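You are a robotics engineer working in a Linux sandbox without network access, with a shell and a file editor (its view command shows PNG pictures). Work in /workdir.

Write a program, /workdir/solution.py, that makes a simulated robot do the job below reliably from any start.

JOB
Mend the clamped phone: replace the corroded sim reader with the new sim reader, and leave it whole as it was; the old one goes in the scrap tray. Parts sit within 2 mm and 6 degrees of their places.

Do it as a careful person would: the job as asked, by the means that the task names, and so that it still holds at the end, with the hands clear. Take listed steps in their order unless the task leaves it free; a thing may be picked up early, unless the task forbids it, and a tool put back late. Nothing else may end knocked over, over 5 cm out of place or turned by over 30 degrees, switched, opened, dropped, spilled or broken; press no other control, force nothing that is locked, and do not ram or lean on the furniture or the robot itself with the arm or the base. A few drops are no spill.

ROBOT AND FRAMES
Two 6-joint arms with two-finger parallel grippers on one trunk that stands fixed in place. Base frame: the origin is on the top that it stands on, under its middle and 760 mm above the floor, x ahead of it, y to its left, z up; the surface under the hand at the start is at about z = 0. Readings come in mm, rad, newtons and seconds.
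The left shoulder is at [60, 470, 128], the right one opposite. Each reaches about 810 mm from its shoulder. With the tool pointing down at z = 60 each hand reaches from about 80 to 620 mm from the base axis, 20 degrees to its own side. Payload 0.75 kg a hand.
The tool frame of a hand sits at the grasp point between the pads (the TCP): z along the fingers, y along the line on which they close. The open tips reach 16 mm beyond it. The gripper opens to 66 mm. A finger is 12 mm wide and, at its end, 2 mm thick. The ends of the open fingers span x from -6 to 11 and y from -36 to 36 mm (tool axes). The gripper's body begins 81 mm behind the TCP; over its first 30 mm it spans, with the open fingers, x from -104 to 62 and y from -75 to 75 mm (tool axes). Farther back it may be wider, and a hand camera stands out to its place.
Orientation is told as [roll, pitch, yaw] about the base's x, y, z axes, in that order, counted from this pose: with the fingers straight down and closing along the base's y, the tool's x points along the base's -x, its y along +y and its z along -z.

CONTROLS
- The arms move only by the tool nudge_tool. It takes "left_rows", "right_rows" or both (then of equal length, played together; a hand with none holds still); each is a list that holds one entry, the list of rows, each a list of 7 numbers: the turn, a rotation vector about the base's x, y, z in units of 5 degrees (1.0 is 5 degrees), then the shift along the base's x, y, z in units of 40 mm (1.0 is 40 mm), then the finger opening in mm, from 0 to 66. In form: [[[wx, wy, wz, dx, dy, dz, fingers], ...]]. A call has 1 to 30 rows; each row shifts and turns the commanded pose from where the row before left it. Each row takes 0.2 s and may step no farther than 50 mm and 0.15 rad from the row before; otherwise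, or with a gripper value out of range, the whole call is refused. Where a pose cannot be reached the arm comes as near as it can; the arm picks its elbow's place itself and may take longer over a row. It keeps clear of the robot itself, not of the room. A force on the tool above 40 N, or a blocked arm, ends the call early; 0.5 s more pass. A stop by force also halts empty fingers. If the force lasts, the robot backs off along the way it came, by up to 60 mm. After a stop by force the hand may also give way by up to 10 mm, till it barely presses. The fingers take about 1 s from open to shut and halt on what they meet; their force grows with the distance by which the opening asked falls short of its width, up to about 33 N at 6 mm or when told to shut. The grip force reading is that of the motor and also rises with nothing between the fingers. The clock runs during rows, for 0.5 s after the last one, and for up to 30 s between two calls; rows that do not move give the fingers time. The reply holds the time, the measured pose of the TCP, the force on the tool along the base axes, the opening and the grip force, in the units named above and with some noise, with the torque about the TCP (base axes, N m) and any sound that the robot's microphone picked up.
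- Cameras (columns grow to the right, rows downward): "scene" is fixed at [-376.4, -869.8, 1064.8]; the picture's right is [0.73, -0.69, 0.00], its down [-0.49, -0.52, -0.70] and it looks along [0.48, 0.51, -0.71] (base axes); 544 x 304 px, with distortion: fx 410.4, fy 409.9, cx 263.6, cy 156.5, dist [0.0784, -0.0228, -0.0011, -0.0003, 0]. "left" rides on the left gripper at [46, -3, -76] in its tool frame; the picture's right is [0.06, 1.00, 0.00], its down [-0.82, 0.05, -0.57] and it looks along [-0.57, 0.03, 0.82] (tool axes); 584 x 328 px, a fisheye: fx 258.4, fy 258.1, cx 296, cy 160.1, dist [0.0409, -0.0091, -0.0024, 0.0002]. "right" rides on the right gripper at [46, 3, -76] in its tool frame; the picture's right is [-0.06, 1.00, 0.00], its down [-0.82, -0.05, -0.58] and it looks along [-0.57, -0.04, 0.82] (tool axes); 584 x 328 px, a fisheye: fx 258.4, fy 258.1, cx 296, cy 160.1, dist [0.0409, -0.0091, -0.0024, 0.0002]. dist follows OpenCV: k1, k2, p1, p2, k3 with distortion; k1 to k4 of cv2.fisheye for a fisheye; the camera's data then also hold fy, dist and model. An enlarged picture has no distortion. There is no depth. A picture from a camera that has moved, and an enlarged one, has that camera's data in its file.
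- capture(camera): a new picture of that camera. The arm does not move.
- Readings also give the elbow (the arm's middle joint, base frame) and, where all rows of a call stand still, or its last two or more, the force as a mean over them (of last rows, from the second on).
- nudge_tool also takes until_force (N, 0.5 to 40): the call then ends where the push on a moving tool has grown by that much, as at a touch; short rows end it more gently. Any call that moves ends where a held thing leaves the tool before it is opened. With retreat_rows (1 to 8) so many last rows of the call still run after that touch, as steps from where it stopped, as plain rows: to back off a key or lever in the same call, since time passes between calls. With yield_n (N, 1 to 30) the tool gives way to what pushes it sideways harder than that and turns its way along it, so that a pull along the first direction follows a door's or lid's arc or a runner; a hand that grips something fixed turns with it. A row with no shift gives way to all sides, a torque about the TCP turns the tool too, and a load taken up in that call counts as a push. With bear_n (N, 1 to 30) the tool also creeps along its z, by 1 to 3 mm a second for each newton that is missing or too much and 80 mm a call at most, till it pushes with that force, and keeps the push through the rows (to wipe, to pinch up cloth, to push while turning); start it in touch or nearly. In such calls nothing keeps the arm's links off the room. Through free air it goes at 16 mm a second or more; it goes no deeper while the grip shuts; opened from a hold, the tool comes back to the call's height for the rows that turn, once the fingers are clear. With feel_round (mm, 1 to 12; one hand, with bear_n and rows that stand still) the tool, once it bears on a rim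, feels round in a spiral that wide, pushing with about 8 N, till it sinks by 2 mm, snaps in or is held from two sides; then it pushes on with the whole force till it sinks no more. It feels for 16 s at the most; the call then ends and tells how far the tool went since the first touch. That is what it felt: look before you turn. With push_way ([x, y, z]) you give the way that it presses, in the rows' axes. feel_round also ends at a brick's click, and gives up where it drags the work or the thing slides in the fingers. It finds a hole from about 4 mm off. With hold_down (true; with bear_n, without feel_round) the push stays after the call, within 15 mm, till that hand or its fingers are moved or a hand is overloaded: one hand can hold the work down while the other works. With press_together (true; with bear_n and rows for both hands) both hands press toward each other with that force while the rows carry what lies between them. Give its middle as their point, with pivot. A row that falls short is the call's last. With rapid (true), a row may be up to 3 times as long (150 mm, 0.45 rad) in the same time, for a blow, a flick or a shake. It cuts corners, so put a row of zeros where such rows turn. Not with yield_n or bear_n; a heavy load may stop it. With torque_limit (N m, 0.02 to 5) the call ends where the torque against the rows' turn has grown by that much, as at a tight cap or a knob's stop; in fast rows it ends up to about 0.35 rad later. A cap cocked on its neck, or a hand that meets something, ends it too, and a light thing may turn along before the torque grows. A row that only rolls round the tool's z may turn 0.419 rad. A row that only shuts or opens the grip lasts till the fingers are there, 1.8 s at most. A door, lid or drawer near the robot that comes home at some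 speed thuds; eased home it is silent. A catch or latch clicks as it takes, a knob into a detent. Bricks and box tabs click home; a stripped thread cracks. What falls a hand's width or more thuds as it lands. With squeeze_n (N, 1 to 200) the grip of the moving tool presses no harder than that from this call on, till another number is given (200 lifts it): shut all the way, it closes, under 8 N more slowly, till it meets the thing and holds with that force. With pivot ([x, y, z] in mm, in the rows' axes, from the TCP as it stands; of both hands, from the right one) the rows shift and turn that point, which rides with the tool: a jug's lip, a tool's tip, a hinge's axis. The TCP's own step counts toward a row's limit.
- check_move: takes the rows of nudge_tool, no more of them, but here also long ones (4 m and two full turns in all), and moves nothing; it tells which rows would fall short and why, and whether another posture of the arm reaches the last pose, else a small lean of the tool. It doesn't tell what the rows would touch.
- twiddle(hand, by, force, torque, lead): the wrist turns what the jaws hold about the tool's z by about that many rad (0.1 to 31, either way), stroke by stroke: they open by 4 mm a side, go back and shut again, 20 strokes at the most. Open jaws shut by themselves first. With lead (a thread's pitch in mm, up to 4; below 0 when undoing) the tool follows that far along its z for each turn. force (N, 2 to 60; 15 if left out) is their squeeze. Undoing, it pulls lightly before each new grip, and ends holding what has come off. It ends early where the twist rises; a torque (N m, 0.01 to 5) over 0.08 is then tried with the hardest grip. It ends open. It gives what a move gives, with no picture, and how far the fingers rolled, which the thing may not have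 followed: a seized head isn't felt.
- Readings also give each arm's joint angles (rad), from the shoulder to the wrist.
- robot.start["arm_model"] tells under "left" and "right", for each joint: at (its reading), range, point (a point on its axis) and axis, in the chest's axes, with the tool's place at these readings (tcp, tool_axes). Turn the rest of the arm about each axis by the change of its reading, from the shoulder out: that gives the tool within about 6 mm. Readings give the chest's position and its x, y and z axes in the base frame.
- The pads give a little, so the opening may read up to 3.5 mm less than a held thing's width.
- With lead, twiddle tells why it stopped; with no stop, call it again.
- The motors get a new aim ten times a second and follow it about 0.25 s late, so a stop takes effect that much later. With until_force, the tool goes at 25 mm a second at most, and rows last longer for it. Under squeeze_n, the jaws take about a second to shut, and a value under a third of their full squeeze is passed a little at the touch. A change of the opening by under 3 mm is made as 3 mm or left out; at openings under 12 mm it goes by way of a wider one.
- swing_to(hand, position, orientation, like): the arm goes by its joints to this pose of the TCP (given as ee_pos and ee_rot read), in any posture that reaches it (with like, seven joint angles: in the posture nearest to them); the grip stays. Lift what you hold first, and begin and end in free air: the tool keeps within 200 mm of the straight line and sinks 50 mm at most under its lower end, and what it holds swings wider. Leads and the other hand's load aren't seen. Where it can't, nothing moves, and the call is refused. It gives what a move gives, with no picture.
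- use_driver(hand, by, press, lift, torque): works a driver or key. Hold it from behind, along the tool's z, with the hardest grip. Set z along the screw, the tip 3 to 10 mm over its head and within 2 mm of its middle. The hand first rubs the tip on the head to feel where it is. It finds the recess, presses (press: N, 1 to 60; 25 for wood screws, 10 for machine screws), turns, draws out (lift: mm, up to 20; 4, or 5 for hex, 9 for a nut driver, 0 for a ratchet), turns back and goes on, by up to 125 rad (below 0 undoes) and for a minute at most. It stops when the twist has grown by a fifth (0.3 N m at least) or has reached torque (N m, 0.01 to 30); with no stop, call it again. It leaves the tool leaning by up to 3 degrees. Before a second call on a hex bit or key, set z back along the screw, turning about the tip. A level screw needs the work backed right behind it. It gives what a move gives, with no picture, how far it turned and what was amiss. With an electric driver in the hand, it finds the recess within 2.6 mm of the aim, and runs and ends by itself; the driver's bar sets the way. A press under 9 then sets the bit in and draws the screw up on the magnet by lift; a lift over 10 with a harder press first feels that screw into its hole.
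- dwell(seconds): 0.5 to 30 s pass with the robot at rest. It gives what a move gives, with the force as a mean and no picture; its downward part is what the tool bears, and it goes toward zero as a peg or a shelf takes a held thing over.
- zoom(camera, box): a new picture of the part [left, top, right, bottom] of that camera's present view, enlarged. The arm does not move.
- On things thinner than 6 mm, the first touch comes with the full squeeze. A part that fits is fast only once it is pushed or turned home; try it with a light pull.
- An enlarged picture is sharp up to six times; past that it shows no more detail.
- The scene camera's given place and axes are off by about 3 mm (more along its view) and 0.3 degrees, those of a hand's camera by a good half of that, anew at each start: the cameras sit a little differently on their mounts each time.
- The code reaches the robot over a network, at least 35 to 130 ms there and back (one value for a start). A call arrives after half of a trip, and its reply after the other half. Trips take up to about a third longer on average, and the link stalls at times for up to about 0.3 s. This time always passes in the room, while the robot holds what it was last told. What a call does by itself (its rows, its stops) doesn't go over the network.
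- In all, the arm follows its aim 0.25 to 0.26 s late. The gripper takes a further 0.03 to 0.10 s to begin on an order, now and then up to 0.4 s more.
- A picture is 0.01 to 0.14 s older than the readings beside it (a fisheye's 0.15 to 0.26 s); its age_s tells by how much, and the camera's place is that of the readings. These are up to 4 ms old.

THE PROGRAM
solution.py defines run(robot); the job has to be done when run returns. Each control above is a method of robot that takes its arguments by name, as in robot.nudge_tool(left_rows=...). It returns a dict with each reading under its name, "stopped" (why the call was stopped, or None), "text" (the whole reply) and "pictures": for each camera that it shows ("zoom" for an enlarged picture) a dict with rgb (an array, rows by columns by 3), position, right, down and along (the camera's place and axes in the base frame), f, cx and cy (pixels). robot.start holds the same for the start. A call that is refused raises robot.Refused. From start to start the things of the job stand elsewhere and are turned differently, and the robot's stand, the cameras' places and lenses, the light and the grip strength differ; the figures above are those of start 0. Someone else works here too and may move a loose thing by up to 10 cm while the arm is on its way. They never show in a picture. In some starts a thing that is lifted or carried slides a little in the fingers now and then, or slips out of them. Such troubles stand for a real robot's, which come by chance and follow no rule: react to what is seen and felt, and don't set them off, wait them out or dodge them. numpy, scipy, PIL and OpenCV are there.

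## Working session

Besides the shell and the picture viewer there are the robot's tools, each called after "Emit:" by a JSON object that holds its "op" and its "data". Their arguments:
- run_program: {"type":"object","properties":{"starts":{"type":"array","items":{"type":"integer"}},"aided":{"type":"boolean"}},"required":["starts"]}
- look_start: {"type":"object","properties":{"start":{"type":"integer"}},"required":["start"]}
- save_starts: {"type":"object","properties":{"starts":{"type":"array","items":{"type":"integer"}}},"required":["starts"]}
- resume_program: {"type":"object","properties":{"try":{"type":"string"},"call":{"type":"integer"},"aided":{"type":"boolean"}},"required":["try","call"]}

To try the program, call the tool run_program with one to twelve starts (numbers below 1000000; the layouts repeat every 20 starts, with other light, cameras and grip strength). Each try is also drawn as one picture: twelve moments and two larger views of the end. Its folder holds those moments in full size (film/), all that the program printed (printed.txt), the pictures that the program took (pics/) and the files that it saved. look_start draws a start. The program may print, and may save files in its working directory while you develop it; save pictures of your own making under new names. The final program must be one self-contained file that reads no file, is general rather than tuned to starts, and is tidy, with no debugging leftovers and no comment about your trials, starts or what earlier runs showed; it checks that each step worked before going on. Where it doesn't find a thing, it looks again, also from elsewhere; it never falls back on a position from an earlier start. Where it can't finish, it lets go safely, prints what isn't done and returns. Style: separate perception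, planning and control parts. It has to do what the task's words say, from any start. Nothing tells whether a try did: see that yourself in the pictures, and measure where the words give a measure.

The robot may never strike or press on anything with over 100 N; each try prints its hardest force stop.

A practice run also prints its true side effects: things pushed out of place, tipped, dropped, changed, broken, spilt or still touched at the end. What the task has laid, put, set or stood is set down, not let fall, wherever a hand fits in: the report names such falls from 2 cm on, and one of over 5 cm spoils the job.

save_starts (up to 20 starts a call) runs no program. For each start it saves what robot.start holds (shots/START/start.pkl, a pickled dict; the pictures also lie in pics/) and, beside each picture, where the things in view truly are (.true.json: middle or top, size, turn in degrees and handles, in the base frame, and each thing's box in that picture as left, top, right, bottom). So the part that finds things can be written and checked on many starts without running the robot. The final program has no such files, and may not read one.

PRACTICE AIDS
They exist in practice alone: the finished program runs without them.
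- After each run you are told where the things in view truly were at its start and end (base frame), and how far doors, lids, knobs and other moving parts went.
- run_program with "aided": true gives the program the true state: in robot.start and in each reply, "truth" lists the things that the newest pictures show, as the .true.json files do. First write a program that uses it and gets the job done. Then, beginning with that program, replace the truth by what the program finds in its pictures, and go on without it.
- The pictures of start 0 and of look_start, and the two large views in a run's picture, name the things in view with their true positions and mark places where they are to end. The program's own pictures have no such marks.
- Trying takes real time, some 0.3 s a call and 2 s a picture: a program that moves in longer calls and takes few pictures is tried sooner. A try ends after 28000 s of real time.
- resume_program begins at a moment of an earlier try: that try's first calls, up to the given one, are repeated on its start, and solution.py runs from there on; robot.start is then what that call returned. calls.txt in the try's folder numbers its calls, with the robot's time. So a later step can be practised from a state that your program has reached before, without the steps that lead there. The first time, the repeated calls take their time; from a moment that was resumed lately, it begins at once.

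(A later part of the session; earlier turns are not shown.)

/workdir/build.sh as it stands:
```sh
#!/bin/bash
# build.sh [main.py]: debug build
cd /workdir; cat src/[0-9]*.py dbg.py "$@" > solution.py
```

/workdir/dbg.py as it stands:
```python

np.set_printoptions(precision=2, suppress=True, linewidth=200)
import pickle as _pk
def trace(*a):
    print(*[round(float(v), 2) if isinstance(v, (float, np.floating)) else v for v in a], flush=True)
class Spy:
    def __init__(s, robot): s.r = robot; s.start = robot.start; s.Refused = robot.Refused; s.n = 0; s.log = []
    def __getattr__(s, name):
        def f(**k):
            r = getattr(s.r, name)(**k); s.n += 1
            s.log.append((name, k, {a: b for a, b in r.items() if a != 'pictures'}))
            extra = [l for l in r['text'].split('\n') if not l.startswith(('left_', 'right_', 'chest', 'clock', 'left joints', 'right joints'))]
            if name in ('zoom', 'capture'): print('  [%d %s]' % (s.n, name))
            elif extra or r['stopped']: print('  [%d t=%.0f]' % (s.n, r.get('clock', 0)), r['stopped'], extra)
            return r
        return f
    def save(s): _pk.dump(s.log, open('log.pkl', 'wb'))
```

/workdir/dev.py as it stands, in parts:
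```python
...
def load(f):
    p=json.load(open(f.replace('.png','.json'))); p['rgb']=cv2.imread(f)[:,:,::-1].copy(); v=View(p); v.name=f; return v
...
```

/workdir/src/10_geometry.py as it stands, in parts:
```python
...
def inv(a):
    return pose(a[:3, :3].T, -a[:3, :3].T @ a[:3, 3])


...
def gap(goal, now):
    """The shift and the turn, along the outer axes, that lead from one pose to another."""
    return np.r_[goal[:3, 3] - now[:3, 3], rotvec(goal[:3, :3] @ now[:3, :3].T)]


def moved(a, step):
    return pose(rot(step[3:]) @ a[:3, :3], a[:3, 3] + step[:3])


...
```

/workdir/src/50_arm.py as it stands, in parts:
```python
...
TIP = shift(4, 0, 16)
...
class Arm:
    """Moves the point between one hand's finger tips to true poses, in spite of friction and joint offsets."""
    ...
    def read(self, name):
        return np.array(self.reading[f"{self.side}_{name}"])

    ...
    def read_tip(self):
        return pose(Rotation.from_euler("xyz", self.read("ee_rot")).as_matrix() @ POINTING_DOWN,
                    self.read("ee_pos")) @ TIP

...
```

```bash
cd /workdir && cat > an9.py <<'E'
from dev import *
import sys
st=pickle.load(open('shots/0/start.pkl','rb'))
class Rb: start=st
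A=Arm(Rb,'right'); cmd=A.command@inv(TIP); a,b=int(sys.argv[1]),int(sys.argv[2]); ref=None
for i,(n,k,r) in enumerate(pickle.load(open(f'runs/013_start0/log.pkl','rb')),1):
    if n!='nudge_tool' or 'right_rows' not in k: continue
    for w in k['right_rows'][0]: cmd=moved(cmd,np.r_[np.array(w[3:6])*40,np.radians(np.array(w[:3])*5)])
    A.reading=r; now=A.read_tip@inv(TIP)
    if i==a: ref=(cmd,now,A.joints)
    if a<=i<=b:
        s=np.array([1,1,1,1e3,1e3,1e3]); print(i,'cmd',(gap(cmd,ref[0])*s).round(1),'got',(gap(now,ref[1])*s).round(1),'q',((A.joints-ref[2])*1e3).round(1),A.read('contact_force'),A.read('moment'))
E
python3 an9.py 17 47;  python3 an9.py 87 109
```

```text
17 cmd [0. 0. 0. 0. 0. 0.] got [0. 0. 0. 0. 0. 0.] q [0. 0. 0. 0. 0. 0.] [-3.9 -7.4 -0.7] [-0.05 -0.05 -0.02]
18 cmd [ 0.3 -0.2 -0.  -0.   0.  -0.7] got [0.  0.1 0.  0.  0.  0. ] q [ 0.   0.  -0.1  0.  -0.   0. ] [-1.7 -2.6  1. ] [-0.13 -0.02  0.01]
19 cmd [ 0.7 -0.3 -0.  -0.   0.  -1.4] got [ 0.   0.1 -0.1  0.   0.   0. ] q [ 0.   0.1 -0.   0.  -0.1  0. ] [-0.7 -2.6  0.2] [-0.17 -0.02  0.  ]
20 cmd [ 1.  -0.5 -0.  -0.   0.  -2.1] got [-0.1  0.1 -0.2 -0.   2.  -0. ] q [-0.1  0.3  0.1  1.2  0.2 -0.2] [ 0.1 -1.9  0.8] [-0.12 -0.01  0.  ]
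21 cmd [ 1.3 -0.6 -0.  -0.   0.  -2.8] got [-0.1  0.1 -0.2 -0.   2.   2. ] q [-0.1  0.3  0.1  1.5  0.2 -2.2] [0.6 1.7 0.7] [-0.19  0.04 -0.01]
22 cmd [ 1.7 -0.8 -0.  -0.   0.  -3.5] got [-0.1  0.1 -0.3 -0.   2.   4. ] q [-0.3  1.2 -0.4  1.5  0.1 -4.7] [-2.3 -4.7 -0.2] [-0.14  0.03 -0.02]
23 cmd [ 2.  -1.  -0.  -0.   0.  -4.2] got [ 0.   0.1 -0.4 -0.   2.   4. ] q [-0.4  1.3 -0.4  1.5 -0.  -4.7] [-3.3 -6.7  0.2] [-0.1  -0.05  0.  ]
24 cmd [ 2.4 -1.1 -0.  -0.   0.  -4.9] got [ 0.   0.2 -0.4 -0.   2.   4. ] q [-0.4  1.4  0.   1.5 -1.  -4.7] [-3.3 -3.7  1.6] [-0.06 -0.01 -0.01]
25 cmd [ 2.7 -1.3 -0.   0.   0.  -5.6] got [ 0.4  0.  -0.4 -0.   2.   2. ] q [-1.5  1.4  0.   1.6 -1.  -3.8] [-2.  -4.7  0.1] [ 0.03 -0.12  0.03]
26 cmd [ 3.  -1.4 -0.   0.   0.  -6.3] got [ 0.4  0.  -0.4 -0.   2.   2. ] q [-1.5  1.4  0.   1.6 -1.  -3.8] [-1.7 -3.6 -0.1] [ 0.03 -0.06  0.  ]
27 cmd [ 3.4 -1.6 -0.   0.   0.  -7. ] got [ 0.4  0.  -0.5 -0.   2.   2. ] q [-1.5  1.4 -0.5  1.6 -0.1 -3.8] [-2.3 -3.9 -0.5] [ 0.02 -0.12  0.02]
28 cmd [ 3.7 -1.8 -0.   0.   0.  -7.7] got [ 0.7 -0.1 -0.6 -0.   2.  -0. ] q [-2.2  1.6 -0.5  1.7 -0.2 -2.9] [-1.9 -4.2  0.2] [ 0.06 -0.11  0.02]
29 cmd [ 4.  -1.9 -0.   0.   0.  -8.4] got [ 0.8 -0.1 -0.6 -0.   2.  -0. ] q [-2.3  1.6 -0.5  1.7 -0.2 -3. ] [-2.1 -4.6 -0.2] [ 0.04 -0.07  0.03]
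30 cmd [ 4.4 -2.1 -0.   0.   0.  -9.1] got [ 0.8 -0.1 -0.6 -0.   2.  -0. ] q [-2.3  1.6 -0.5  1.7 -0.2 -3. ] [-2.5 -5.   0.5] [ 0.01 -0.07  0.01]
31 cmd [ 4.7 -2.3 -0.   0.   0.  -9.8] got [ 0.8 -0.1 -0.6 -0.   2.  -0. ] q [-2.3  1.6 -0.5  1.7 -0.2 -3. ] [-1.5 -4.1  0.1] [ 0.   -0.09  0.03]
32 cmd [  5.   -2.4  -0.    0.    0.  -10.5] got [ 0.9 -0.1 -0.7 -0.   2.  -0. ] q [-2.4  1.7 -0.5  1.6 -0.3 -3.1] [-2.4 -3.   0.6] [ 0.02 -0.11  0.04]
33 cmd [  5.4  -2.6  -0.    0.    0.  -11.2] got [ 1.2 -0.3 -0.7 -0.   2.  -0. ] q [-3.3  2.3 -1.7  1.7  0.2 -3.7] [-3.  -4.1 -0.3] [ 0.04 -0.08  0.04]
34 cmd [  5.3  -2.8  -0.3  -0.9   0.4 -11.2] got [ 1.6 -0.7 -0.9  1.   2.  -2. ] q [-4.3  2.3 -1.7  2.  -0.3 -3. ] [-1.9 -1.8  1.9] [-0.21  0.    0.02]
35 cmd [  5.2  -3.   -0.6  -1.8   0.9 -11.2] got [ 1.7 -0.5 -1.3  2.   2.  -2. ] q [-4.4  2.1  0.5  2.3 -3.6 -3.1] [3.3 7.2 2. ] [-0.2   0.02  0.01]
36 cmd [  5.1  -3.2  -0.9  -2.7   1.3 -11.2] got [ 1.7 -0.6 -1.4  2.   2.  -2. ] q [-4.4  2.2  0.6  2.3 -3.6 -3.1] [2.2 4.5 3.1] [-0.22  0.03 -0.02]
37 cmd [  5.   -3.5  -1.2  -3.6   1.7 -11.2] got [ 2.5 -1.5 -2.5 -0.   2.  -4. ] q [-6.6  1.9  5.4  1.7 -6.5 -3.2] [4.  6.8 3.7] [-0.22  0.03  0.01]
38 cmd [  4.9  -3.7  -1.5  -4.5   2.2 -11.2] got [ 2.1 -2.3 -4.2 -3.   3.  -4. ] q [-6.5  2.1 10.5  1.5 -8.6 -3.1] [3.2 7.7 1.9] [-0.23  0.08  0.  ]
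39 cmd [  4.7  -3.9  -1.8  -5.4   2.6 -11.2] got [ 2.1 -2.3 -4.4 -1.   3.  -4. ] q [ -6.7   1.5  12.1   2.  -11.   -3.2] [3.7 8.6 2.1] [-0.24  0.04  0.01]
40 cmd [  4.6  -4.1  -2.1  -6.3   3.  -11.2] got [ 2.2 -2.3 -4.5 -1.   3.  -4. ] q [ -6.7   1.6  12.1   2.  -11.1  -3.3] [4.1 8.3 1.9] [-0.23  0.05  0.  ]
41 cmd [  4.5  -4.3  -2.4  -7.2   3.5 -11.2] got [ 2.3 -2.5 -5.9 -3.   3.  -4. ] q [ -6.8   1.7  16.7   1.4 -14.3  -3.3] [3.6 9.1 2.6] [-0.24  0.06  0.02]
42 cmd [  4.4  -4.6  -2.7  -8.1   3.9 -11.2] got [ 2.4 -2.6 -6.  -3.   3.  -4. ] q [ -7.    1.9  17.3   1.4 -15.4  -3.4] [3.6 7.4 0.6] [-0.12  0.01  0.  ]
43 cmd [  4.3  -4.8  -3.   -9.    4.3 -11.2] got [ 2.2 -2.8 -6.  -3.   5.  -5.1] q [ -7.3   1.8  17.1   2.6 -13.9  -3. ] [0.1 1.7 1. ] [ 0.02 -0.09 -0.01]
44 cmd [  4.2  -5.   -3.3  -9.9   4.8 -11.2] got [ 2.2 -2.9 -6.1 -3.   5.  -5.1] q [ -7.3   1.9  17.2   2.6 -14.   -3. ] [ 0.7  0.8 -0.5] [-0.02 -0.06  0.02]
45 cmd [  4.1  -5.2  -3.6 -10.8   5.2 -11.2] got [ 2.2 -2.9 -6.1 -5.   5.  -6.1] q [ -7.4   2.1  17.4   2.1 -13.2  -2.4] [-0.7  0.4 -0.1] [ 0.03 -0.08 -0.04]
46 cmd [  4.   -5.4  -3.9 -11.7   5.6 -11.2] got [ 2.2 -3.  -6.2 -5.   5.  -6.1] q [ -7.4   2.1  17.5   2.1 -13.2  -2.4] [0.  0.8 0.7] [ 0.01 -0.13 -0.01]
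47 cmd [  3.9  -5.7  -4.2 -12.6   6.1 -11.2] got [ 2.2 -3.  -6.2 -5.   5.  -6.1] q [ -7.4   2.1  17.5   2.1 -13.2  -2.4] [0.8 1.1 0.1] [ 0.01 -0.09  0.  ]
87 cmd [0. 0. 0. 0. 0. 0.] got [0. 0. 0. 0. 0. 0.] q [0. 0. 0. 0. 0. 0.] [-3.9 -8.7 -2.9] [0.12 0.01 0.  ]
88 cmd [-0.3  0.1  0.   0.7  1.3 -0.2] got [ 0.3  0.5  0.9  2.  -2.   0. ] q [ 0.1  0.3 -3.7 -0.6  1.2  0.1] [ -4.  -10.6  -2.6] [ 0.24 -0.02 -0.01]
89 cmd [-0.5  0.3  0.   1.3  2.7 -0.4] got [ 0.3  0.6  1.   2.  -2.   0. ] q [ 0.1  0.2 -3.8 -0.6  1.2  0.1] [-3.1 -8.1 -1.3] [0.17 0.   0.02]
90 cmd [-0.8  0.4  0.   2.   4.  -0.6] got [ 0.3  0.7  1.1  2.  -2.   1. ] q [ 0.3  0.8 -5.1 -0.7  1.8 -0.4] [-2.1 -6.1 -0.9] [-0.01  0.07  0.02]
91 cmd [-1.1  0.5  0.   2.6  5.3 -0.8] got [-0.1  2.1  1.  11.   1.  -4. ] q [-0.1  0.7 -5.1  5.5 -4.6  3.1] [-1.6 -2.1 -1. ] [ 0.19 -0.12  0.  ]
92 cmd [-1.3  0.6  0.   3.3  6.7 -1. ] got [-0.3  1.6  1.1  7.   1.  -4. ] q [ 0.   0.7 -5.4  4.4 -0.7  3.3] [-3.6 -6.9 -1.5] [ 0.18 -0.12 -0.01]
93 cmd [-1.6  0.8  0.   3.9  8.  -1.2] got [-0.3  1.7  1.2  7.   1.  -4. ] q [ 0.1  0.6 -5.5  4.4 -0.7  3.3] [-4.2 -8.9 -1.9] [ 0.13 -0.03 -0.04]
94 cmd [-1.9  0.9  0.   4.6  9.3 -1.4] got [-0.3  1.7  1.2  7.   1.  -4. ] q [ 0.1  0.6 -5.5  4.4 -0.7  3.3] [-4.4 -7.6 -1.2] [ 0.06 -0.08 -0.01]
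95 cmd [-2.1  1.   0.   5.2 10.7 -1.6] got [-0.3  1.8  1.3  7.   1.  -4. ] q [ 0.1  0.6 -5.6  4.4 -0.6  3.4] [ 0.3 -0.8 -0.4] [-0.07  0.01  0.02]
96 cmd [-2.4  1.2  0.   5.9 12.  -1.8] got [-2.   2.6  1.3 12.  10.  -4. ] q [ 0.3  1.1 -6.9 14.2 -0.3  2.6] [-3.5 -5.6 -1.5] [ 0.09 -0.08  0.01]
97 cmd [-2.7  1.3  0.   6.5 13.4 -2.1] got [-2.   2.7  1.3 12.  10.  -4. ] q [ 0.3  1.2 -6.9 14.3 -0.4  2.6] [-3.3 -5.8 -0.4] [ 0.1  -0.09  0.01]
98 cmd [-2.4  1.2  0.   5.9 12.  -1.8] got [-2.   2.7  1.3 12.  10.  -4. ] q [ 0.3  1.2 -6.9 14.3 -0.4  2.6] [-3.5 -5.7 -1.4] [ 0.05 -0.12 -0.01]
99 cmd [-2.1  1.   0.   5.2 10.7 -1.6] got [-1.8  2.9  1.3 14.  10.  -4. ] q [ 0.1  1.1 -6.8 14.8 -2.2  2.4] [4.1 7.4 1.9] [-0.24  0.03  0.02]
100 cmd [-1.9  0.9  0.   4.6  9.3 -1.4] got [-1.9  2.9  1.2 12.  10.  -4. ] q [ 0.3  0.8 -5.3 14.3 -2.   2.6] [2.8 7.2 2.7] [-0.22  0.04  0.  ]
101 cmd [-1.6  0.8  0.   3.9  8.  -1.2] got [-0.7  1.8 -1.3 11.   3.  -4. ] q [ -0.    0.9   1.7   7.4 -10.3   2.9] [4.1 9.4 3.1] [-0.17  0.14  0.03]
102 cmd [-1.3  0.6  0.   3.3  6.7 -1. ] got [-0.9  1.4 -1.7  9.   5.  -4. ] q [ 0.2  1.1  3.1  7.9 -9.6  3.7] [ 5.3 10.1  1.9] [-0.16  0.12  0.01]
103 cmd [-1.1  0.5  0.   2.6  5.3 -0.8] got [-0.8  1.5 -1.8  9.   3.  -4. ] q [  0.4   1.2   3.4   6.7 -11.1   3.9] [ 0.8  0.7 -0.8] [0.   0.08 0.01]
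104 cmd [-0.8  0.4  0.   2.   4.  -0.6] got [-0.8  1.5 -1.7  9.   3.  -4. ] q [  0.4   1.1   3.4   6.7 -11.    3.9] [ 0.4  0.4 -0.4] [0.04 0.01 0.02]
105 cmd [-0.5  0.3  0.   1.3  2.7 -0.4] got [-0.8  1.4 -1.1  7.   5.  -4. ] q [ 0.2  1.   2.   7.3 -7.   3.8] [ -5.2 -10.4  -2.5] [ 0.25 -0.03  0.04]
106 cmd [-0.3  0.1  0.   0.7  1.3 -0.2] got [ 0.   1.  -0.8  4.  -2.  -4. ] q [ 0.7  1.2  0.   0.  -5.4  4.8] [-3.9 -9.8 -2.5] [ 0.2  -0.05 -0.01]
107 cmd [-0. -0. -0. -0.  0.  0.] got [ 0.1  1.1 -0.4  6.  -2.  -4. ] q [ 0.5  0.6 -0.4  0.6 -5.9  4.6] [ -5.9 -10.7  -2.7] [ 0.24 -0.06 -0.02]
108 cmd [ 0.3 -0.1 -0.  -0.7 -1.3  0.2] got [ 0.2  1.2 -0.3  6.  -2.  -4. ] q [ 0.4  1.2 -1.7  0.6 -5.3  4.6] [ -4.4 -10.3  -2.4] [ 0.23 -0.1  -0.04]
109 cmd [ 0.5 -0.3  0.  -1.3 -2.7  0.4] got [ 0.4  1.2  0.   6.  -2.  -4. ] q [ 0.3  0.9 -1.9  0.5 -5.1  4.4] [-3.6 -7.4 -1.6] [ 0.11 -0.01 -0.01]
```

```bash
cd /workdir && cat > exp.py <<'E'
def run(robot):
    robot=Spy(robot); R=Arm(robot,'right'); print(robot.start['right_ee_pos'],robot.start['right_ee_rot'])
    for ax,d in ((3,.125),(4,.125),(5,.125),(0,1.25),(1,1.25),(2,1.25)):
        for sgn in (1,-1):
            F=[];P=[]
            for i in range(20):
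                row=[0.]*6+[66.]; row[ax]=sgn*(d/40 if ax>2 else float(np.degrees(d*1e-3))/5)
                r=robot.nudge_tool(right_rows=[[row]+[[0]*6+[66]]*4]); F.append(r['right_mean force']); P.append(r['right_ee_pos']+[1e3*v for v in r['right_ee_rot']])
            F=np.array(F); P=np.array(P)
            print('axis',ax,sgn,'\n  Fx',F[:,0].round(1),'\n  Fy',F[:,1].round(1),'\n  Fz',F[:,2].round(1),'\n  P',P[:,(ax+3)%6].round(1))
    robot.save()
E
./build.sh xl.py exp.py
```

```text
(no output)
```

Emit:
{"op": "run_program", "data": {"starts": [0], "aided": true}}

```text
start 0: the program ran to its end; ended at 380 s after 240 calls; force stops 0; side effects: none; picture: runs/014_start0/film.png
truly, at the start (base frame, mm): clamped keypad phone middle [293.0, 10.0, 19.0], turned -90.0 degrees; new sim reader middle [295.0, 170.0, 18.0], turned -90.0 degrees; battery cover middle [293.0, 10.0, 32.0], turned -90.0 degrees; scrap tray top [278.0, -187.0, 17.0], turned -97.0 degrees; scrap tray middle [278.0, -187.0, 21.0], turned -97.0 degrees; opening card middle [380.0, -34.0, 4.0], turned -20.0 degrees; glue remover middle [454.0, -174.0, 28.0], turned 9.0 degrees; toothbrush middle [446.0, -91.0, 12.0], turned -4.0 degrees; precision screwdriver middle [440.0, -108.0, 12.0], turned -3.0 degrees; right mouse button middle [380.0, -263.0, 37.0], slid to -0.0 (shut 0.0, open 1.0); scroll wheel middle [379.0, -276.0, 41.0], turned to 0.0 degrees (shut 0.0, open 360.0); computer mouse middle [355.0, -277.0, 32.0], turned 4.0 degrees; left mouse button middle [382.0, -289.0, 37.0], slid to -0.0 (shut 0.0, open 1.0); slim screwdriver middle [486.0, -129.0, 4.0], turned 0.0 degrees; spare part pad middle [295.0, 170.0, 10.0], turned -90.0 degrees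; tweezer leg middle [413.0, 24.0, 7.0], turned to -0.0 degrees (shut 0.0, open 5.0)
truly, at the end (base frame, mm): clamped keypad phone middle [293.0, 10.0, 19.0], turned -90.0 degrees; new sim reader middle [295.0, 170.0, 18.0], turned -90.0 degrees; battery cover middle [293.0, 10.0, 32.0], turned -90.0 degrees; scrap tray top [278.0, -187.0, 17.0], turned -97.0 degrees; scrap tray middle [278.0, -187.0, 21.0], turned -97.0 degrees; opening card middle [380.0, -34.0, 4.0], turned -20.0 degrees; glue remover middle [454.0, -174.0, 28.0], turned 9.0 degrees; toothbrush middle [446.0, -91.0, 12.0], turned -4.0 degrees; precision screwdriver middle [440.0, -108.0, 12.0], turned -3.0 degrees; right mouse button middle [380.0, -263.0, 37.0], slid to -0.0 (shut 0.0, open 1.0); scroll wheel middle [379.0, -276.0, 41.0], turned to 0.0 degrees (shut 0.0, open 360.0); computer mouse middle [355.0, -277.0, 32.0], turned 4.0 degrees; left mouse button middle [382.0, -289.0, 37.0], slid to -0.0 (shut 0.0, open 1.0); slim screwdriver middle [486.0, -129.0, 4.0], turned 0.0 degrees; spare part pad middle [295.0, 170.0, 10.0], turned -90.0 degrees; tweezer leg middle [413.0, 24.0, 7.0], turned to -0.0 degrees (shut 0.0, open 5.0)
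truly, parts that move: right mouse button slides from 0 (shut) to 1 (open) mm: -0 at the start, -0 to -0 on the way, -0 at the end; scroll wheel turns from 0 (shut) to 360 (open) degrees: 0 at the start, 0 to 0 on the way, 0 at the end; left mouse button slides from 0 (shut) to 1 (open) mm: -0 at the start, -0 to -0 on the way, -0 at the end; tweezer leg turns from 0 (shut) to 5 (open) degrees: -0 at the start, -0 to -0 on the way, -0 at the end
s 0 1 
  Fx [5.1 4.2 3.5 5.6 0.4 0.4 2.8 3.  5.8 5.7 7.7 7.2 7.4 6.8 6.2 5.8 5.5 7.1 6.8 0.1] 
  Fy [ 7.3  6.1  5.2  8.   0.8  0.7  3.8  4.1  7.7  8.  10.5  9.7 10.   9.3  8.4  7.4  6.9  9.8  9.4  1.1] 
  Fz [ 4.5  2.8  1.8  4.5 -0.3 -0.3  2.2  2.1  4.   4.   4.7  3.9  4.3  3.7  3.3  3.3  2.6  4.5  4.  -2.3] 
  P [-14. -14. -16. -16. -16. -16. -12. -12. -12. -12.  -7.  -7.  -7.  -7.  -7.  -7.  -5.   0.   0.   2.]
axis 0 -1 
  Fx [ 3.9  3.4  5.4  5.   7.2  0.8 -1.9 -1.6  0.4  2.1  2.2 -1.2 -1.  -0.8  0.1  0.4 -6.7 -6.2 -5.5 -5. ] 
  Fy [ 5.3  5.4  7.5  6.9  9.4  1.  -2.5 -2.2 -0.1  3.   2.7 -2.1 -1.6 -1.   0.4  0.3 -9.  -8.3 -7.6 -6.8] 
  Fz [ 0.2  0.3  2.3  2.8  3.5 -2.2 -4.1 -3.8 -1.8  0.8  0.4 -1.3 -2.  -1.3  0.2  0.3 -5.6 -4.9 -4.3 -3.7] 
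  P [ 2.  2.  2.  2. -2. -2. -3. -3. -3. -2. -2. -7. -7. -7. -7. -7. -9. -9. -7. -7.]
axis 1 1 
  Fx [-5.4 -5.  -4.6 -3.5  0.8  1.   1.5 -6.8 -6.8 -3.  -7.  -4.  -3.6 -3.4 -3.  -2.4 -5.  -6.9 -3.  -7. ] 
  Fy [-7.6 -6.7 -6.2 -4.8  0.6  1.6  1.6 -9.6 -9.1 -4.4 -8.8 -4.8 -4.6 -3.9 -3.5 -3.1 -6.2 -8.4 -3.6 -8.8] 
  Fz [-5.  -4.6 -3.9 -2.3  0.8  1.7  1.7 -5.5 -5.  -1.3 -4.8 -2.5 -2.  -1.9 -1.6 -1.8 -3.2 -4.8 -1.9 -5. ] 
  P [12. 10. 10. 10. 10. 10. 10. 16. 16. 16. 19. 19. 19. 19. 19. 19. 26. 29. 29. 29.]
axis 1 -1 
  Fx [-5.1 -4.8 -3.4 -3.2 -2.8  4.   4.7  3.6  3.1  2.6  2.4  4.4  3.7  2.5  2.2  2.1 -1.9  4.2  2.1  1.8] 
  Fy [-6.5 -5.8 -4.  -3.9 -3.5  5.6  6.6  4.5  4.2  3.6  3.3  5.   4.4  2.8  2.3  2.2 -2.8  5.   2.3  2. ] 
  Fz [-2.6 -2.  -2.1 -2.  -1.8  4.4  4.4  3.5  3.   2.6  2.1  3.4  3.   1.8  1.6  1.5 -1.9  3.5  1.6  1.4] 
  P [29. 29. 29. 29. 29. 24. 26. 26. 26. 26. 26. 17. 17. 17. 17. 17. 17. 14. 14. 14.]
axis 2 1 
  Fx [ 1.6  1.3  1.6  1.5  1.1  4.2  3.7  3.4  3.5  3.3  3.4  4.1  2.6  2.   4.7  4.   5.5  5.3 -0.1  0. ] 
  Fy [1.6 1.7 1.6 1.4 1.3 5.2 4.3 3.9 4.5 3.7 4.3 5.  3.1 2.6 5.3 4.8 7.7 7.  0.1 0.4] 
  Fz [ 1.2  1.1  1.1  0.8  0.7  3.1  3.   2.7  2.4  1.4  1.9  2.4  2.   1.4  3.5  3.1  4.   3.  -1.1 -1.1] 
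  P [ 7.  7.  7.  7.  7.  9.  9.  9. 11. 11. 12. 12. 12. 12. 16. 16. 17. 24. 24. 24.]
axis 2 -1 
  Fx [ 3.3  3.4 -0.2 -0.5  0.8  5.   4.4  1.2  1.   2.3  4.   3.7  0.6  2.1  0.2 -1.3  0.2 -0.8 -0.9 -3.8] 
  Fy [ 4.5  4.4  0.3 -0.9  0.4  6.1  6.1  1.3  1.2  2.8  4.7  4.5  1.1  2.5  0.4 -2.   0.3 -0.9 -1.3 -5.1] 
  Fz [ 1.1  1.3 -2.  -2.1 -0.6  3.2  2.7  0.2  0.   1.2  3.6  2.5 -0.4  1.5 -0.8 -1.4  0.3 -0.4 -0.9 -3.7] 
  P [24. 24. 24. 24. 24. 24. 24. 24. 24. 18. 16. 16. 16. 16. 16. 10. 10. 10. 10. 10.]
```

```bash
cd /workdir && head -31 runs/014_start0/printed.txt; python3 - <<'E'
import pickle,numpy as np
np.set_printoptions(linewidth=200,suppress=True)
L=pickle.load(open('/workdir/runs/014_start0/log.pkl','rb'))
for i in list(range(0,20))+list(range(120,140)):
    r=L[i][2]; print(i,r['right_ee_pos'],r['right_ee_rot'],r['right_joint angles'],r['right_mean force'],r['right_moment'],r['right_elbow'])
E
```

```text
[335.3, -109.7, 220.0] [-0.014, 0.009, 0.005]
axis 3 1 
  Fx [-2.  -1.7 -1.3 -1.1 -1.6 -1.3 -1.3 -1.2 -1.1 -0.7 -3.3  0.9 -3.4 -2.9 -3.1 -4.6 -4.2 -3.8 -2.2 -1.2] 
  Fy [-2.5 -2.5 -2.  -1.9 -2.  -2.  -1.5 -1.7 -1.2 -1.3 -3.6  1.5 -4.3 -3.7 -3.7 -5.8 -5.4 -4.9 -2.7 -1.6] 
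  Fz [-2.  -1.6 -1.4 -0.9 -1.4 -1.6 -1.2 -1.2 -0.8 -1.  -3.   0.8 -2.7 -2.6 -2.1 -3.6 -3.3 -3.  -1.6 -0.5] 
  P [335.4 335.4 335.4 335.4 335.4 335.4 335.4 335.5 335.5 335.5 335.3 335.3 335.4 335.4 335.5 335.6 335.7 335.7 335.8 335.8]
axis 3 -1 
  Fx [ 1.5  1.4 -2.  -4.9 -4.9 -5.  -5.1 -4.8  0.8  0.8 -0.9 -0.7 -0.9 -0.6  1.6  1.4  4.4  4.3  0.5  1. ] 
  Fy [ 2.5  2.2 -2.5 -6.2 -6.1 -6.  -6.9 -6.1  1.6  1.6 -1.6 -1.4 -1.4 -1.1  1.9  1.8  5.7  4.9  0.9  0.6] 
  Fz [ 2.5  2.3 -0.7 -4.  -3.7 -3.9 -4.3 -3.7  2.1  1.4 -0.9 -0.9 -0.5 -0.8  2.5  2.3  4.   3.2  1.   0.4] 
  P [335.8 335.8 335.8 335.9 335.9 335.9 336.  336.1 336.1 336.1 336.  336.  336.  336.  335.9 335.9 335.8 335.7 335.7 335.7]
axis 4 1 
  Fx [ 0.8  0.6  0.3  0.7  0.8 -5.3 -3.2 -3.2 -3.4  0.2  0.4 -3.8 -3.3 -0.5 -0.2 -0.1 -0.2 -0.1 -0.1 -3.7] 
  Fy [ 0.4  0.2  0.5  0.9  0.9 -7.6 -4.6 -4.4 -4.9 -0.2  0.2 -5.4 -4.9 -0.7 -0.5 -0.3 -0.2 -0.7 -0.4 -5.2] 
  Fz [ 0.8  0.4  0.5  1.   1.1 -4.9 -2.3 -2.1 -2.7  0.2  0.2 -3.  -2.6 -0.2  0.2  0.1  0.2 -0.2  0.  -3.3] 
  P [-109.9 -109.9 -109.9 -109.8 -109.8 -109.8 -109.7 -109.6 -109.5 -109.5 -109.5 -109.4 -109.2 -109.1 -109.1 -109.1 -109.1 -109.1 -109.1 -109. ]
axis 4 -1 
  Fx [-0.1  0.2 -3.9 -3.9 -3.4 -3.  -2.6 -2.5 -2.2  1.5  1.9  1.9  1.5  4.8  1.6  1.2  5.1  4.5 -0.3  0.8] 
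  Fy [-0.3 -0.3 -5.7 -5.1 -4.4 -4.  -4.  -3.4 -3.3  2.1  2.8  2.8  2.5  6.2  2.3  1.7  6.8  6.4 -0.5  1.7] 
  Fz [ 0.1  0.2 -3.1 -2.9 -2.7 -2.2 -2.  -1.7 -1.6  2.2  2.6  2.5  2.2  4.3  1.7  1.5  4.6  4.  -1.2  0.7] 
  P [-108.9 -108.9 -108.8 -108.7 -108.7 -108.7 -108.6 -108.6 -108.5 -108.5 -108.6 -108.6 -108.6 -108.8 -108.8 -108.8 -108.9 -109.  -109.  -109. ]
axis 5 1 
  Fx [ 1.3  4.9 -0.9 -0.8 -0.8 -0.8 -1.9  0.6  2.2 -0.2 -2.  -1.8 -5.6 -3.6 -3.2 -2.7 -2.2 -2.2  1.4  1.3] 
  Fy [ 1.9  6.9 -0.5 -0.8 -0.6 -0.6 -2.8  0.8  2.6  0.  -2.6 -2.3 -7.4 -4.6 -4.  -3.4 -3.2 -2.8  2.2  1.5] 
  Fz [ 0.6  4.2 -1.4 -1.4 -1.3 -1.2 -3.  -0.6  0.6 -0.5 -2.9 -2.4 -5.5 -3.  -2.7 -2.2 -1.8 -1.9  1.7  1.4] 
  P [219.  218.9 219.  219.1 219.2 219.3 219.5 219.6 219.6 219.6 219.7 219.9 220.4 220.6 220.7 220.8 220.9 221.1 221.  221. ]
axis 5 -1 
  Fx [ 5.2  4.9  0.7  0.4  0.5 -3.4 -3.3 -3.3 -2.4  1.2  2.1  1.2  2.1  2.   1.7  1.6  1.4  2.5  2.1  1.9] 
  Fy [ 6.2  5.9  0.7  0.4  0.4 -4.7 -4.3 -3.8 -3.1  2.1  3.   2.1  2.8  2.7  2.5  1.9  2.1  3.4  3.   2.8] 
  Fz [ 4.3  4.2  0.6  0.3  0.3 -3.2 -2.9 -2.6 -2.1  1.5  2.2  1.2  2.4  2.2  2.1  1.7  1.5  2.7  2.6  1.9] 
  P [220.6 220.5 220.4 220.5 220.5 220.6 220.8 220.9 221.  220.9 220.8 220.8 220.7 220.6 220.5 220.4 220.4 220.3 220.2 220.1]
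0 [335.4, -109.8, 220.1] [-0.016, 0.007, 0.005] [0.92, 0.347, 0.0, 1.124, -0.002, 1.688, 0.913] [-2.03, -2.5, -2.02] [0.21, -0.09, 0.04] [156.1, -344.1, 390.0]
1 [335.4, -109.8, 220.1] [-0.016, 0.007, 0.005] [0.92, 0.347, 0.0, 1.124, -0.003, 1.688, 0.913] [-1.67, -2.5, -1.58] [0.2, -0.03, -0.02] [156.1, -344.1, 390.0]
2 [335.4, -109.8, 220.2] [-0.016, 0.007, 0.005] [0.92, 0.347, 0.0, 1.124, -0.003, 1.688, 0.913] [-1.31, -1.95, -1.37] [0.17, -0.08, 0.02] [156.1, -344.1, 390.0]
3 [335.4, -109.8, 220.2] [-0.016, 0.007, 0.005] [0.92, 0.347, 0.0, 1.122, -0.003, 1.688, 0.913] [-1.11, -1.86, -0.89] [0.15, -0.03, -0.01] [156.1, -344.1, 390.0]
4 [335.4, -109.8, 220.2] [-0.016, 0.007, 0.005] [0.92, 0.347, 0.0, 1.122, -0.003, 1.688, 0.913] [-1.58, -1.96, -1.42] [0.17, -0.1, -0.01] [156.1, -344.1, 390.0]
5 [335.4, -109.8, 220.2] [-0.016, 0.007, 0.005] [0.92, 0.347, 0.0, 1.122, -0.003, 1.688, 0.913] [-1.33, -1.95, -1.55] [0.19, -0.05, 0.01] [156.1, -344.1, 390.0]
6 [335.4, -109.8, 220.3] [-0.016, 0.007, 0.005] [0.92, 0.347, 0.0, 1.122, -0.003, 1.689, 0.913] [-1.33, -1.52, -1.22] [0.14, -0.05, 0.01] [156.1, -344.1, 390.0]
7 [335.5, -109.8, 220.3] [-0.016, 0.007, 0.005] [0.92, 0.349, 0.0, 1.122, -0.003, 1.689, 0.913] [-1.23, -1.73, -1.19] [0.12, -0.07, -0.03] [156.1, -344.1, 390.0]
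8 [335.5, -109.8, 220.3] [-0.016, 0.007, 0.005] [0.92, 0.349, 0.0, 1.122, -0.003, 1.689, 0.913] [-1.06, -1.22, -0.78] [0.12, -0.03, -0.03] [156.1, -344.1, 390.0]
9 [335.5, -109.8, 220.3] [-0.016, 0.007, 0.005] [0.92, 0.349, 0.0, 1.122, -0.003, 1.689, 0.913] [-0.7, -1.32, -0.96] [0.1, -0.06, 0.0] [156.1, -344.1, 390.0]
10 [335.3, -110.1, 220.4] [-0.017, 0.009, 0.005] [0.92, 0.349, 0.0, 1.122, -0.003, 1.691, 0.913] [-3.26, -3.56, -2.95] [0.19, -0.11, -0.03] [156.1, -344.1, 390.0]
11 [335.3, -110.2, 220.4] [-0.017, 0.009, 0.005] [0.92, 0.349, 0.0, 1.122, -0.003, 1.691, 0.913] [0.91, 1.46, 0.76] [-0.03, 0.09, -0.01] [156.1, -344.1, 390.0]
12 [335.4, -110.1, 220.5] [-0.017, 0.009, 0.005] [0.92, 0.349, 0.0, 1.121, -0.003, 1.691, 0.913] [-3.41, -4.27, -2.67] [0.06, -0.04, -0.01] [156.1, -344.1, 390.0]
13 [335.4, -110.0, 220.3] [-0.017, 0.009, 0.005] [0.918, 0.349, 0.0, 1.121, -0.003, 1.691, 0.913] [-2.91, -3.72, -2.55] [0.09, 0.01, -0.02] [156.1, -344.1, 390.0]
14 [335.5, -110.0, 220.3] [-0.017, 0.009, 0.005] [0.918, 0.349, 0.0, 1.121, -0.003, 1.691, 0.913] [-3.07, -3.73, -2.11] [0.12, -0.08, -0.05] [156.1, -344.1, 390.0]
15 [335.6, -109.9, 220.5] [-0.017, 0.007, 0.005] [0.918, 0.349, 0.0, 1.119, -0.003, 1.691, 0.913] [-4.62, -5.81, -3.62] [0.18, -0.07, -0.02] [156.1, -344.1, 390.0]
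16 [335.7, -109.8, 220.6] [-0.016, 0.007, 0.005] [0.918, 0.349, 0.0, 1.119, -0.003, 1.691, 0.913] [-4.15, -5.37, -3.3] [0.13, -0.07, 0.0] [156.1, -344.1, 390.0]
17 [335.7, -109.8, 220.7] [-0.016, 0.007, 0.005] [0.918, 0.349, 0.0, 1.117, -0.003, 1.693, 0.913] [-3.79, -4.87, -3.01] [0.12, -0.08, -0.01] [156.1, -344.1, 390.0]
18 [335.8, -109.7, 220.7] [-0.016, 0.007, 0.005] [0.918, 0.349, 0.0, 1.117, -0.003, 1.693, 0.913] [-2.15, -2.7, -1.63] [0.14, -0.06, 0.01] [156.2, -344.0, 389.0]
19 [335.8, -109.8, 220.7] [-0.016, 0.007, 0.005] [0.918, 0.349, 0.0, 1.117, -0.003, 1.693, 0.913] [-1.19, -1.58, -0.46] [0.09, -0.01, 0.02] [156.2, -344.0, 389.0]
120 [335.6, -108.3, 218.8] [-0.014, 0.009, 0.005] [0.92, 0.353, 0.0, 1.121, 0.0, 1.688, 0.915] [5.12, 7.32, 4.51] [-0.28, 0.08, -0.03] [156.9, -343.1, 388.8]
121 [335.6, -108.5, 218.7] [-0.014, 0.011, 0.005] [0.92, 0.353, 0.0, 1.121, 0.0, 1.686, 0.915] [4.22, 6.1, 2.8] [-0.05, -0.05, -0.03] [156.9, -343.1, 388.8]
122 [335.6, -108.6, 218.7] [-0.016, 0.011, 0.005] [0.92, 0.351, 0.0, 1.122, 0.0, 1.686, 0.915] [3.52, 5.15, 1.8] [-0.06, 0.0, -0.04] [156.9, -343.1, 388.8]
123 [335.4, -109.1, 218.1] [-0.016, 0.011, 0.005] [0.92, 0.351, 0.0, 1.124, 0.0, 1.686, 0.913] [5.63, 7.98, 4.48] [-0.22, 0.09, -0.06] [156.1, -343.1, 388.8]
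124 [335.4, -109.2, 218.2] [-0.016, 0.011, 0.005] [0.92, 0.351, 0.0, 1.124, 0.0, 1.686, 0.913] [0.43, 0.85, -0.32] [-0.03, -0.06, 0.03] [156.1, -343.1, 388.8]
125 [335.4, -109.2, 218.3] [-0.016, 0.011, 0.005] [0.92, 0.351, 0.0, 1.124, 0.0, 1.686, 0.913] [0.4, 0.74, -0.26] [-0.04, -0.08, -0.04] [156.0, -344.0, 389.0]
126 [334.9, -108.8, 218.3] [-0.012, 0.012, 0.005] [0.92, 0.351, 0.0, 1.124, 0.003, 1.684, 0.913] [2.76, 3.83, 2.19] [-0.24, 0.05, -0.02] [156.0, -344.0, 389.0]
127 [335.0, -108.8, 218.3] [-0.012, 0.012, 0.005] [0.92, 0.351, 0.0, 1.124, 0.003, 1.684, 0.913] [3.02, 4.08, 2.11] [-0.18, 0.06, -0.02] [156.0, -344.0, 389.0]
128 [335.0, -108.9, 217.9] [-0.012, 0.012, 0.005] [0.918, 0.351, 0.0, 1.126, 0.003, 1.682, 0.913] [5.83, 7.73, 4.03] [-0.21, 0.07, -0.02] [156.0, -344.0, 389.0]
129 [334.9, -109.0, 217.8] [-0.012, 0.012, 0.005] [0.918, 0.349, 0.0, 1.127, 0.003, 1.682, 0.913] [5.71, 7.95, 3.98] [-0.17, 0.06, -0.01] [156.0, -344.0, 389.0]
130 [335.3, -108.3, 215.5] [-0.007, 0.012, 0.005] [0.918, 0.349, 0.0, 1.136, 0.005, 1.67, 0.911] [7.67, 10.51, 4.7] [-0.16, 0.11, -0.02] [155.9, -343.9, 390.0]
131 [335.2, -108.4, 215.6] [-0.007, 0.012, 0.005] [0.918, 0.349, 0.0, 1.136, 0.005, 1.67, 0.911] [7.21, 9.7, 3.89] [-0.2, 0.11, -0.01] [155.9, -343.9, 390.0]
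132 [335.3, -108.4, 215.6] [-0.007, 0.012, 0.005] [0.918, 0.347, 0.0, 1.138, 0.005, 1.669, 0.911] [7.37, 10.01, 4.34] [-0.22, 0.06, 0.0] [155.9, -343.9, 390.0]
133 [335.2, -108.5, 215.6] [-0.007, 0.012, 0.005] [0.918, 0.347, 0.0, 1.138, 0.005, 1.669, 0.911] [6.81, 9.27, 3.73] [-0.2, 0.07, -0.01] [155.9, -343.9, 390.0]
134 [335.1, -108.6, 215.6] [-0.007, 0.012, 0.005] [0.918, 0.347, 0.0, 1.14, 0.005, 1.669, 0.911] [6.17, 8.42, 3.34] [-0.2, 0.05, -0.01] [156.1, -345.0, 390.0]
135 [335.1, -108.7, 215.6] [-0.007, 0.012, 0.005] [0.918, 0.346, 0.0, 1.14, 0.007, 1.669, 0.911] [5.82, 7.36, 3.31] [-0.16, 0.07, -0.01] [156.1, -345.0, 390.0]
136 [335.0, -108.7, 215.7] [-0.005, 0.012, 0.006] [0.918, 0.346, 0.0, 1.14, 0.007, 1.669, 0.911] [5.46, 6.86, 2.61] [-0.14, 0.05, -0.02] [156.1, -345.0, 390.0]
137 [335.5, -107.9, 215.6] [0.0, 0.01, 0.007] [0.916, 0.346, 0.0, 1.141, 0.009, 1.662, 0.909] [7.06, 9.82, 4.47] [-0.21, 0.07, -0.02] [156.1, -345.0, 390.0]
138 [335.5, -108.0, 215.6] [0.0, 0.01, 0.007] [0.916, 0.344, 0.0, 1.141, 0.009, 1.662, 0.909] [6.83, 9.43, 3.97] [-0.21, 0.06, -0.02] [156.1, -345.0, 390.0]
139 [335.5, -108.1, 215.9] [0.002, 0.011, 0.005] [0.916, 0.344, 0.0, 1.141, 0.009, 1.662, 0.909] [0.08, 1.13, -2.26] [0.12, -0.14, -0.01] [156.1, -345.0, 390.0]
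```

```bash
cd /workdir && cat > exp.py <<'E'
def run(robot):
    robot=Spy(robot)
    def step(ax,d):
        row=[0.]*6+[66.]; row[ax]=(d/40 if ax>2 else float(np.degrees(d*1e-3))/5)
        r=robot.nudge_tool(right_rows=[[row]+[[0]*6+[66]]*3]); return r['right_mean force'][1],r['right_mean force'][2]
    print('zero',np.array([step(3,0)[0] for i in range(8)]).round(1))
    for ax,d in ((4,.15),(0,1.25)):
        for i in range(16): print(ax,i,*['%5.1f/%4.1f'%step(ax,s*d) for s in (1,-1,1,-1,1)])
    print('big',*['%5.1f/%4.1f'%step(4,s*.6) for s in (1,-1)*8])
    robot.save()
E
./build.sh xl.py exp.py
```

```text
(no output)
```

Emit:
{"op": "run_program", "data": {"starts": [0], "aided": true}}

```text
start 0: the program ran to its end; ended at 254 s after 184 calls; force stops 0; side effects: none; picture: runs/015_start0/film.png
truly, at the start (base frame, mm): clamped keypad phone middle [293.0, 10.0, 19.0], turned -90.0 degrees; new sim reader middle [295.0, 170.0, 18.0], turned -90.0 degrees; battery cover middle [293.0, 10.0, 32.0], turned -90.0 degrees; scrap tray top [278.0, -187.0, 17.0], turned -97.0 degrees; scrap tray middle [278.0, -187.0, 21.0], turned -97.0 degrees; opening card middle [380.0, -34.0, 4.0], turned -20.0 degrees; glue remover middle [454.0, -174.0, 28.0], turned 9.0 degrees; toothbrush middle [446.0, -91.0, 12.0], turned -4.0 degrees; precision screwdriver middle [440.0, -108.0, 12.0], turned -3.0 degrees; right mouse button middle [380.0, -263.0, 37.0], slid to -0.0 (shut 0.0, open 1.0); scroll wheel middle [379.0, -276.0, 41.0], turned to 0.0 degrees (shut 0.0, open 360.0); computer mouse middle [355.0, -277.0, 32.0], turned 4.0 degrees; left mouse button middle [382.0, -289.0, 37.0], slid to -0.0 (shut 0.0, open 1.0);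 slim screwdriver middle [486.0, -129.0, 4.0], turned 0.0 degrees; spare part pad middle [295.0, 170.0, 10.0], turned -90.0 degrees; tweezer leg middle [413.0, 24.0, 7.0], turned to -0.0 degrees (shut 0.0, open 5.0)
truly, at the end (base frame, mm): clamped keypad phone middle [293.0, 10.0, 19.0], turned -90.0 degrees; new sim reader middle [295.0, 170.0, 18.0], turned -90.0 degrees; battery cover middle [293.0, 10.0, 32.0], turned -90.0 degrees; scrap tray top [278.0, -187.0, 17.0], turned -97.0 degrees; scrap tray middle [278.0, -187.0, 21.0], turned -97.0 degrees; opening card middle [380.0, -34.0, 4.0], turned -20.0 degrees; glue remover middle [454.0, -174.0, 28.0], turned 9.0 degrees; toothbrush middle [446.0, -91.0, 12.0], turned -4.0 degrees; precision screwdriver middle [440.0, -108.0, 12.0], turned -3.0 degrees; right mouse button middle [380.0, -263.0, 37.0], slid to -0.0 (shut 0.0, open 1.0); scroll wheel middle [379.0, -276.0, 41.0], turned to 0.0 degrees (shut 0.0, open 360.0); computer mouse middle [355.0, -277.0, 32.0], turned 4.0 degrees; slim screwdriver middle [486.0, -129.0, 4.0], turned 0.0 degrees; left mouse button middle [382.0, -289.0, 37.0], slid to -0.0 (shut 0.0, open 1.0); spare part pad middle [295.0, 170.0, 10.0], turned -90.0 degrees; tweezer leg middle [413.0, 24.0, 7.0], turned to -0.0 degrees (shut 0.0, open 5.0)
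truly, parts that move: right mouse button slides from 0 (shut) to 1 (open) mm: -0 at the start, -0 to -0 on the way, -0 at the end; scroll wheel turns from 0 (shut) to 360 (open) degrees: 0 at the start, 0 to 0 on the way, 0 at the end; left mouse button slides from 0 (shut) to 1 (open) mm: -0 at the start, -0 to -0 on the way, -0 at the end; tweezer leg turns from 0 (shut) to 5 (open) degrees: -0 at the start, -0 to -0 on the way, -0 at the end
zero [-2.2 -2.4 -2.  -2.  -1.7 -1.7 -1.4 -1.6]
4 0  -2.0/-1.3  -1.8/-1.3   0.3/-0.2  -0.9/-0.8  -0.9/-0.7
4 1  -0.7/-0.8  -1.0/-0.5  -4.1/-3.1  -4.0/-3.2  -1.0/-0.6
4 2  -0.1/ 0.2  -0.1/ 0.1   0.1/ 0.6   0.5/ 0.1  -0.0/ 0.1
4 3  -5.1/-3.1  -5.2/-3.3  -8.4/-5.7  -7.6/-5.0  -4.8/-2.8
4 4  -4.0/-2.0   3.0/ 3.0  -0.3/-0.0  -0.9/-0.5  -5.5/-3.1
4 5   1.9/ 2.0   2.4/ 2.8   2.2/ 2.5   1.0/ 0.9   0.3/ 0.3
4 6   3.0/ 3.2   2.9/ 2.6   2.9/ 2.6  -4.9/-2.9  -5.4/-2.8
4 7  -4.9/-2.8  -4.6/-2.4  -4.2/-2.1  -4.0/-2.0  -6.8/-4.2
4 8  -6.4/-3.9   1.2/ 1.4   1.5/ 1.8   0.0/ 0.3  -0.7/-0.6
4 9  -1.4/-0.6  -0.5/-0.3  -0.5/-0.2  -0.3/-0.4  -0.4/-0.1
4 10  -0.7/ 0.1  -0.4/ 0.4  -0.3/-0.1  -0.3/-0.1  -5.7/-3.3
4 11  -5.5/-3.5  -4.7/-2.8  -4.5/-2.5  -4.4/-2.5  -3.8/-1.8
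4 12  -6.1/-3.5  -3.7/-1.2   3.6/ 3.9   0.4/ 0.7   0.1/ 0.9
4 13  -1.4/-1.3   1.1/ 1.5   1.1/ 1.6   3.7/ 2.5   3.8/ 2.5
4 14  -0.2/ 0.2  -0.3/ 0.1  -0.1/ 0.4  -0.2/ 0.1  -2.4/-2.0
4 15  -2.4/-2.2  -2.1/-1.8  -2.3/-1.7  -1.9/-1.5  -3.0/-2.4
0 0  -2.8/-2.5   0.5/ 0.6  -5.3/-3.1  -5.2/-3.0  -4.7/-2.7
0 1   3.7/ 2.9   3.4/ 2.7   3.7/ 2.8   3.6/ 2.8   3.5/ 2.4
0 2   7.2/ 4.8   6.6/ 3.9   7.7/ 4.9   7.5/ 4.0   6.7/ 3.7
0 3   0.9/-0.0   0.9/-0.1   0.8/-0.2   0.9/-0.1   0.2/-0.9
0 4  -4.9/-4.1  -0.4/-1.6  -0.5/-1.5  -0.1/-1.6   1.6/ 0.5
0 5   1.3/ 0.7   1.6/ 0.7   1.8/ 0.5   1.3/ 0.6   1.2/ 0.5
0 6   0.7/ 0.6   1.1/ 0.5   1.0/ 0.4  -2.0/-2.8   0.7/-0.4
0 7   6.3/ 3.4   6.3/ 3.8   7.2/ 3.8   6.8/ 3.0   7.6/ 4.0
0 8   7.3/ 3.7   6.6/ 3.2   2.9/ 1.1   2.1/ 0.6   2.2/ 0.6
0 9   7.6/ 4.1   0.8/-1.0   0.5/-1.0   0.3/-1.2  -2.3/-2.4
0 10  -2.2/-2.7  -6.4/-5.3  -6.1/-5.5  -3.0/-2.9  -2.0/-1.9
0 11  -1.7/-1.7   4.3/ 2.6   4.5/ 2.8   0.8/ 0.1   0.9/-0.2
0 12   0.7/-0.3  -0.9/-1.2   3.0/ 1.6   2.6/ 1.4   2.5/ 1.5
0 13   7.6/ 4.6   4.1/ 2.3   3.5/ 2.0   3.6/ 2.2   3.0/ 2.0
0 14   3.1/ 1.7   2.7/ 1.9  -0.2/-1.1  -0.1/-1.1  -0.1/-0.8
0 15   2.9/ 1.4   2.7/ 1.3   2.1/ 1.0   7.3/ 4.7   4.2/ 2.6
big  -1.2/-0.5   3.3/ 2.1  -2.2/-1.6   2.7/ 1.6  -1.9/-1.5   2.5/ 1.6  -3.1/-2.2   1.4/ 0.7   1.7/ 0.8   2.2/ 1.0  -3.4/-2.1  -1.2/-0.2  -0.7/ 0.1  -0.8/ 0.1  -4.6/-3.4   0.3/-0.4
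```

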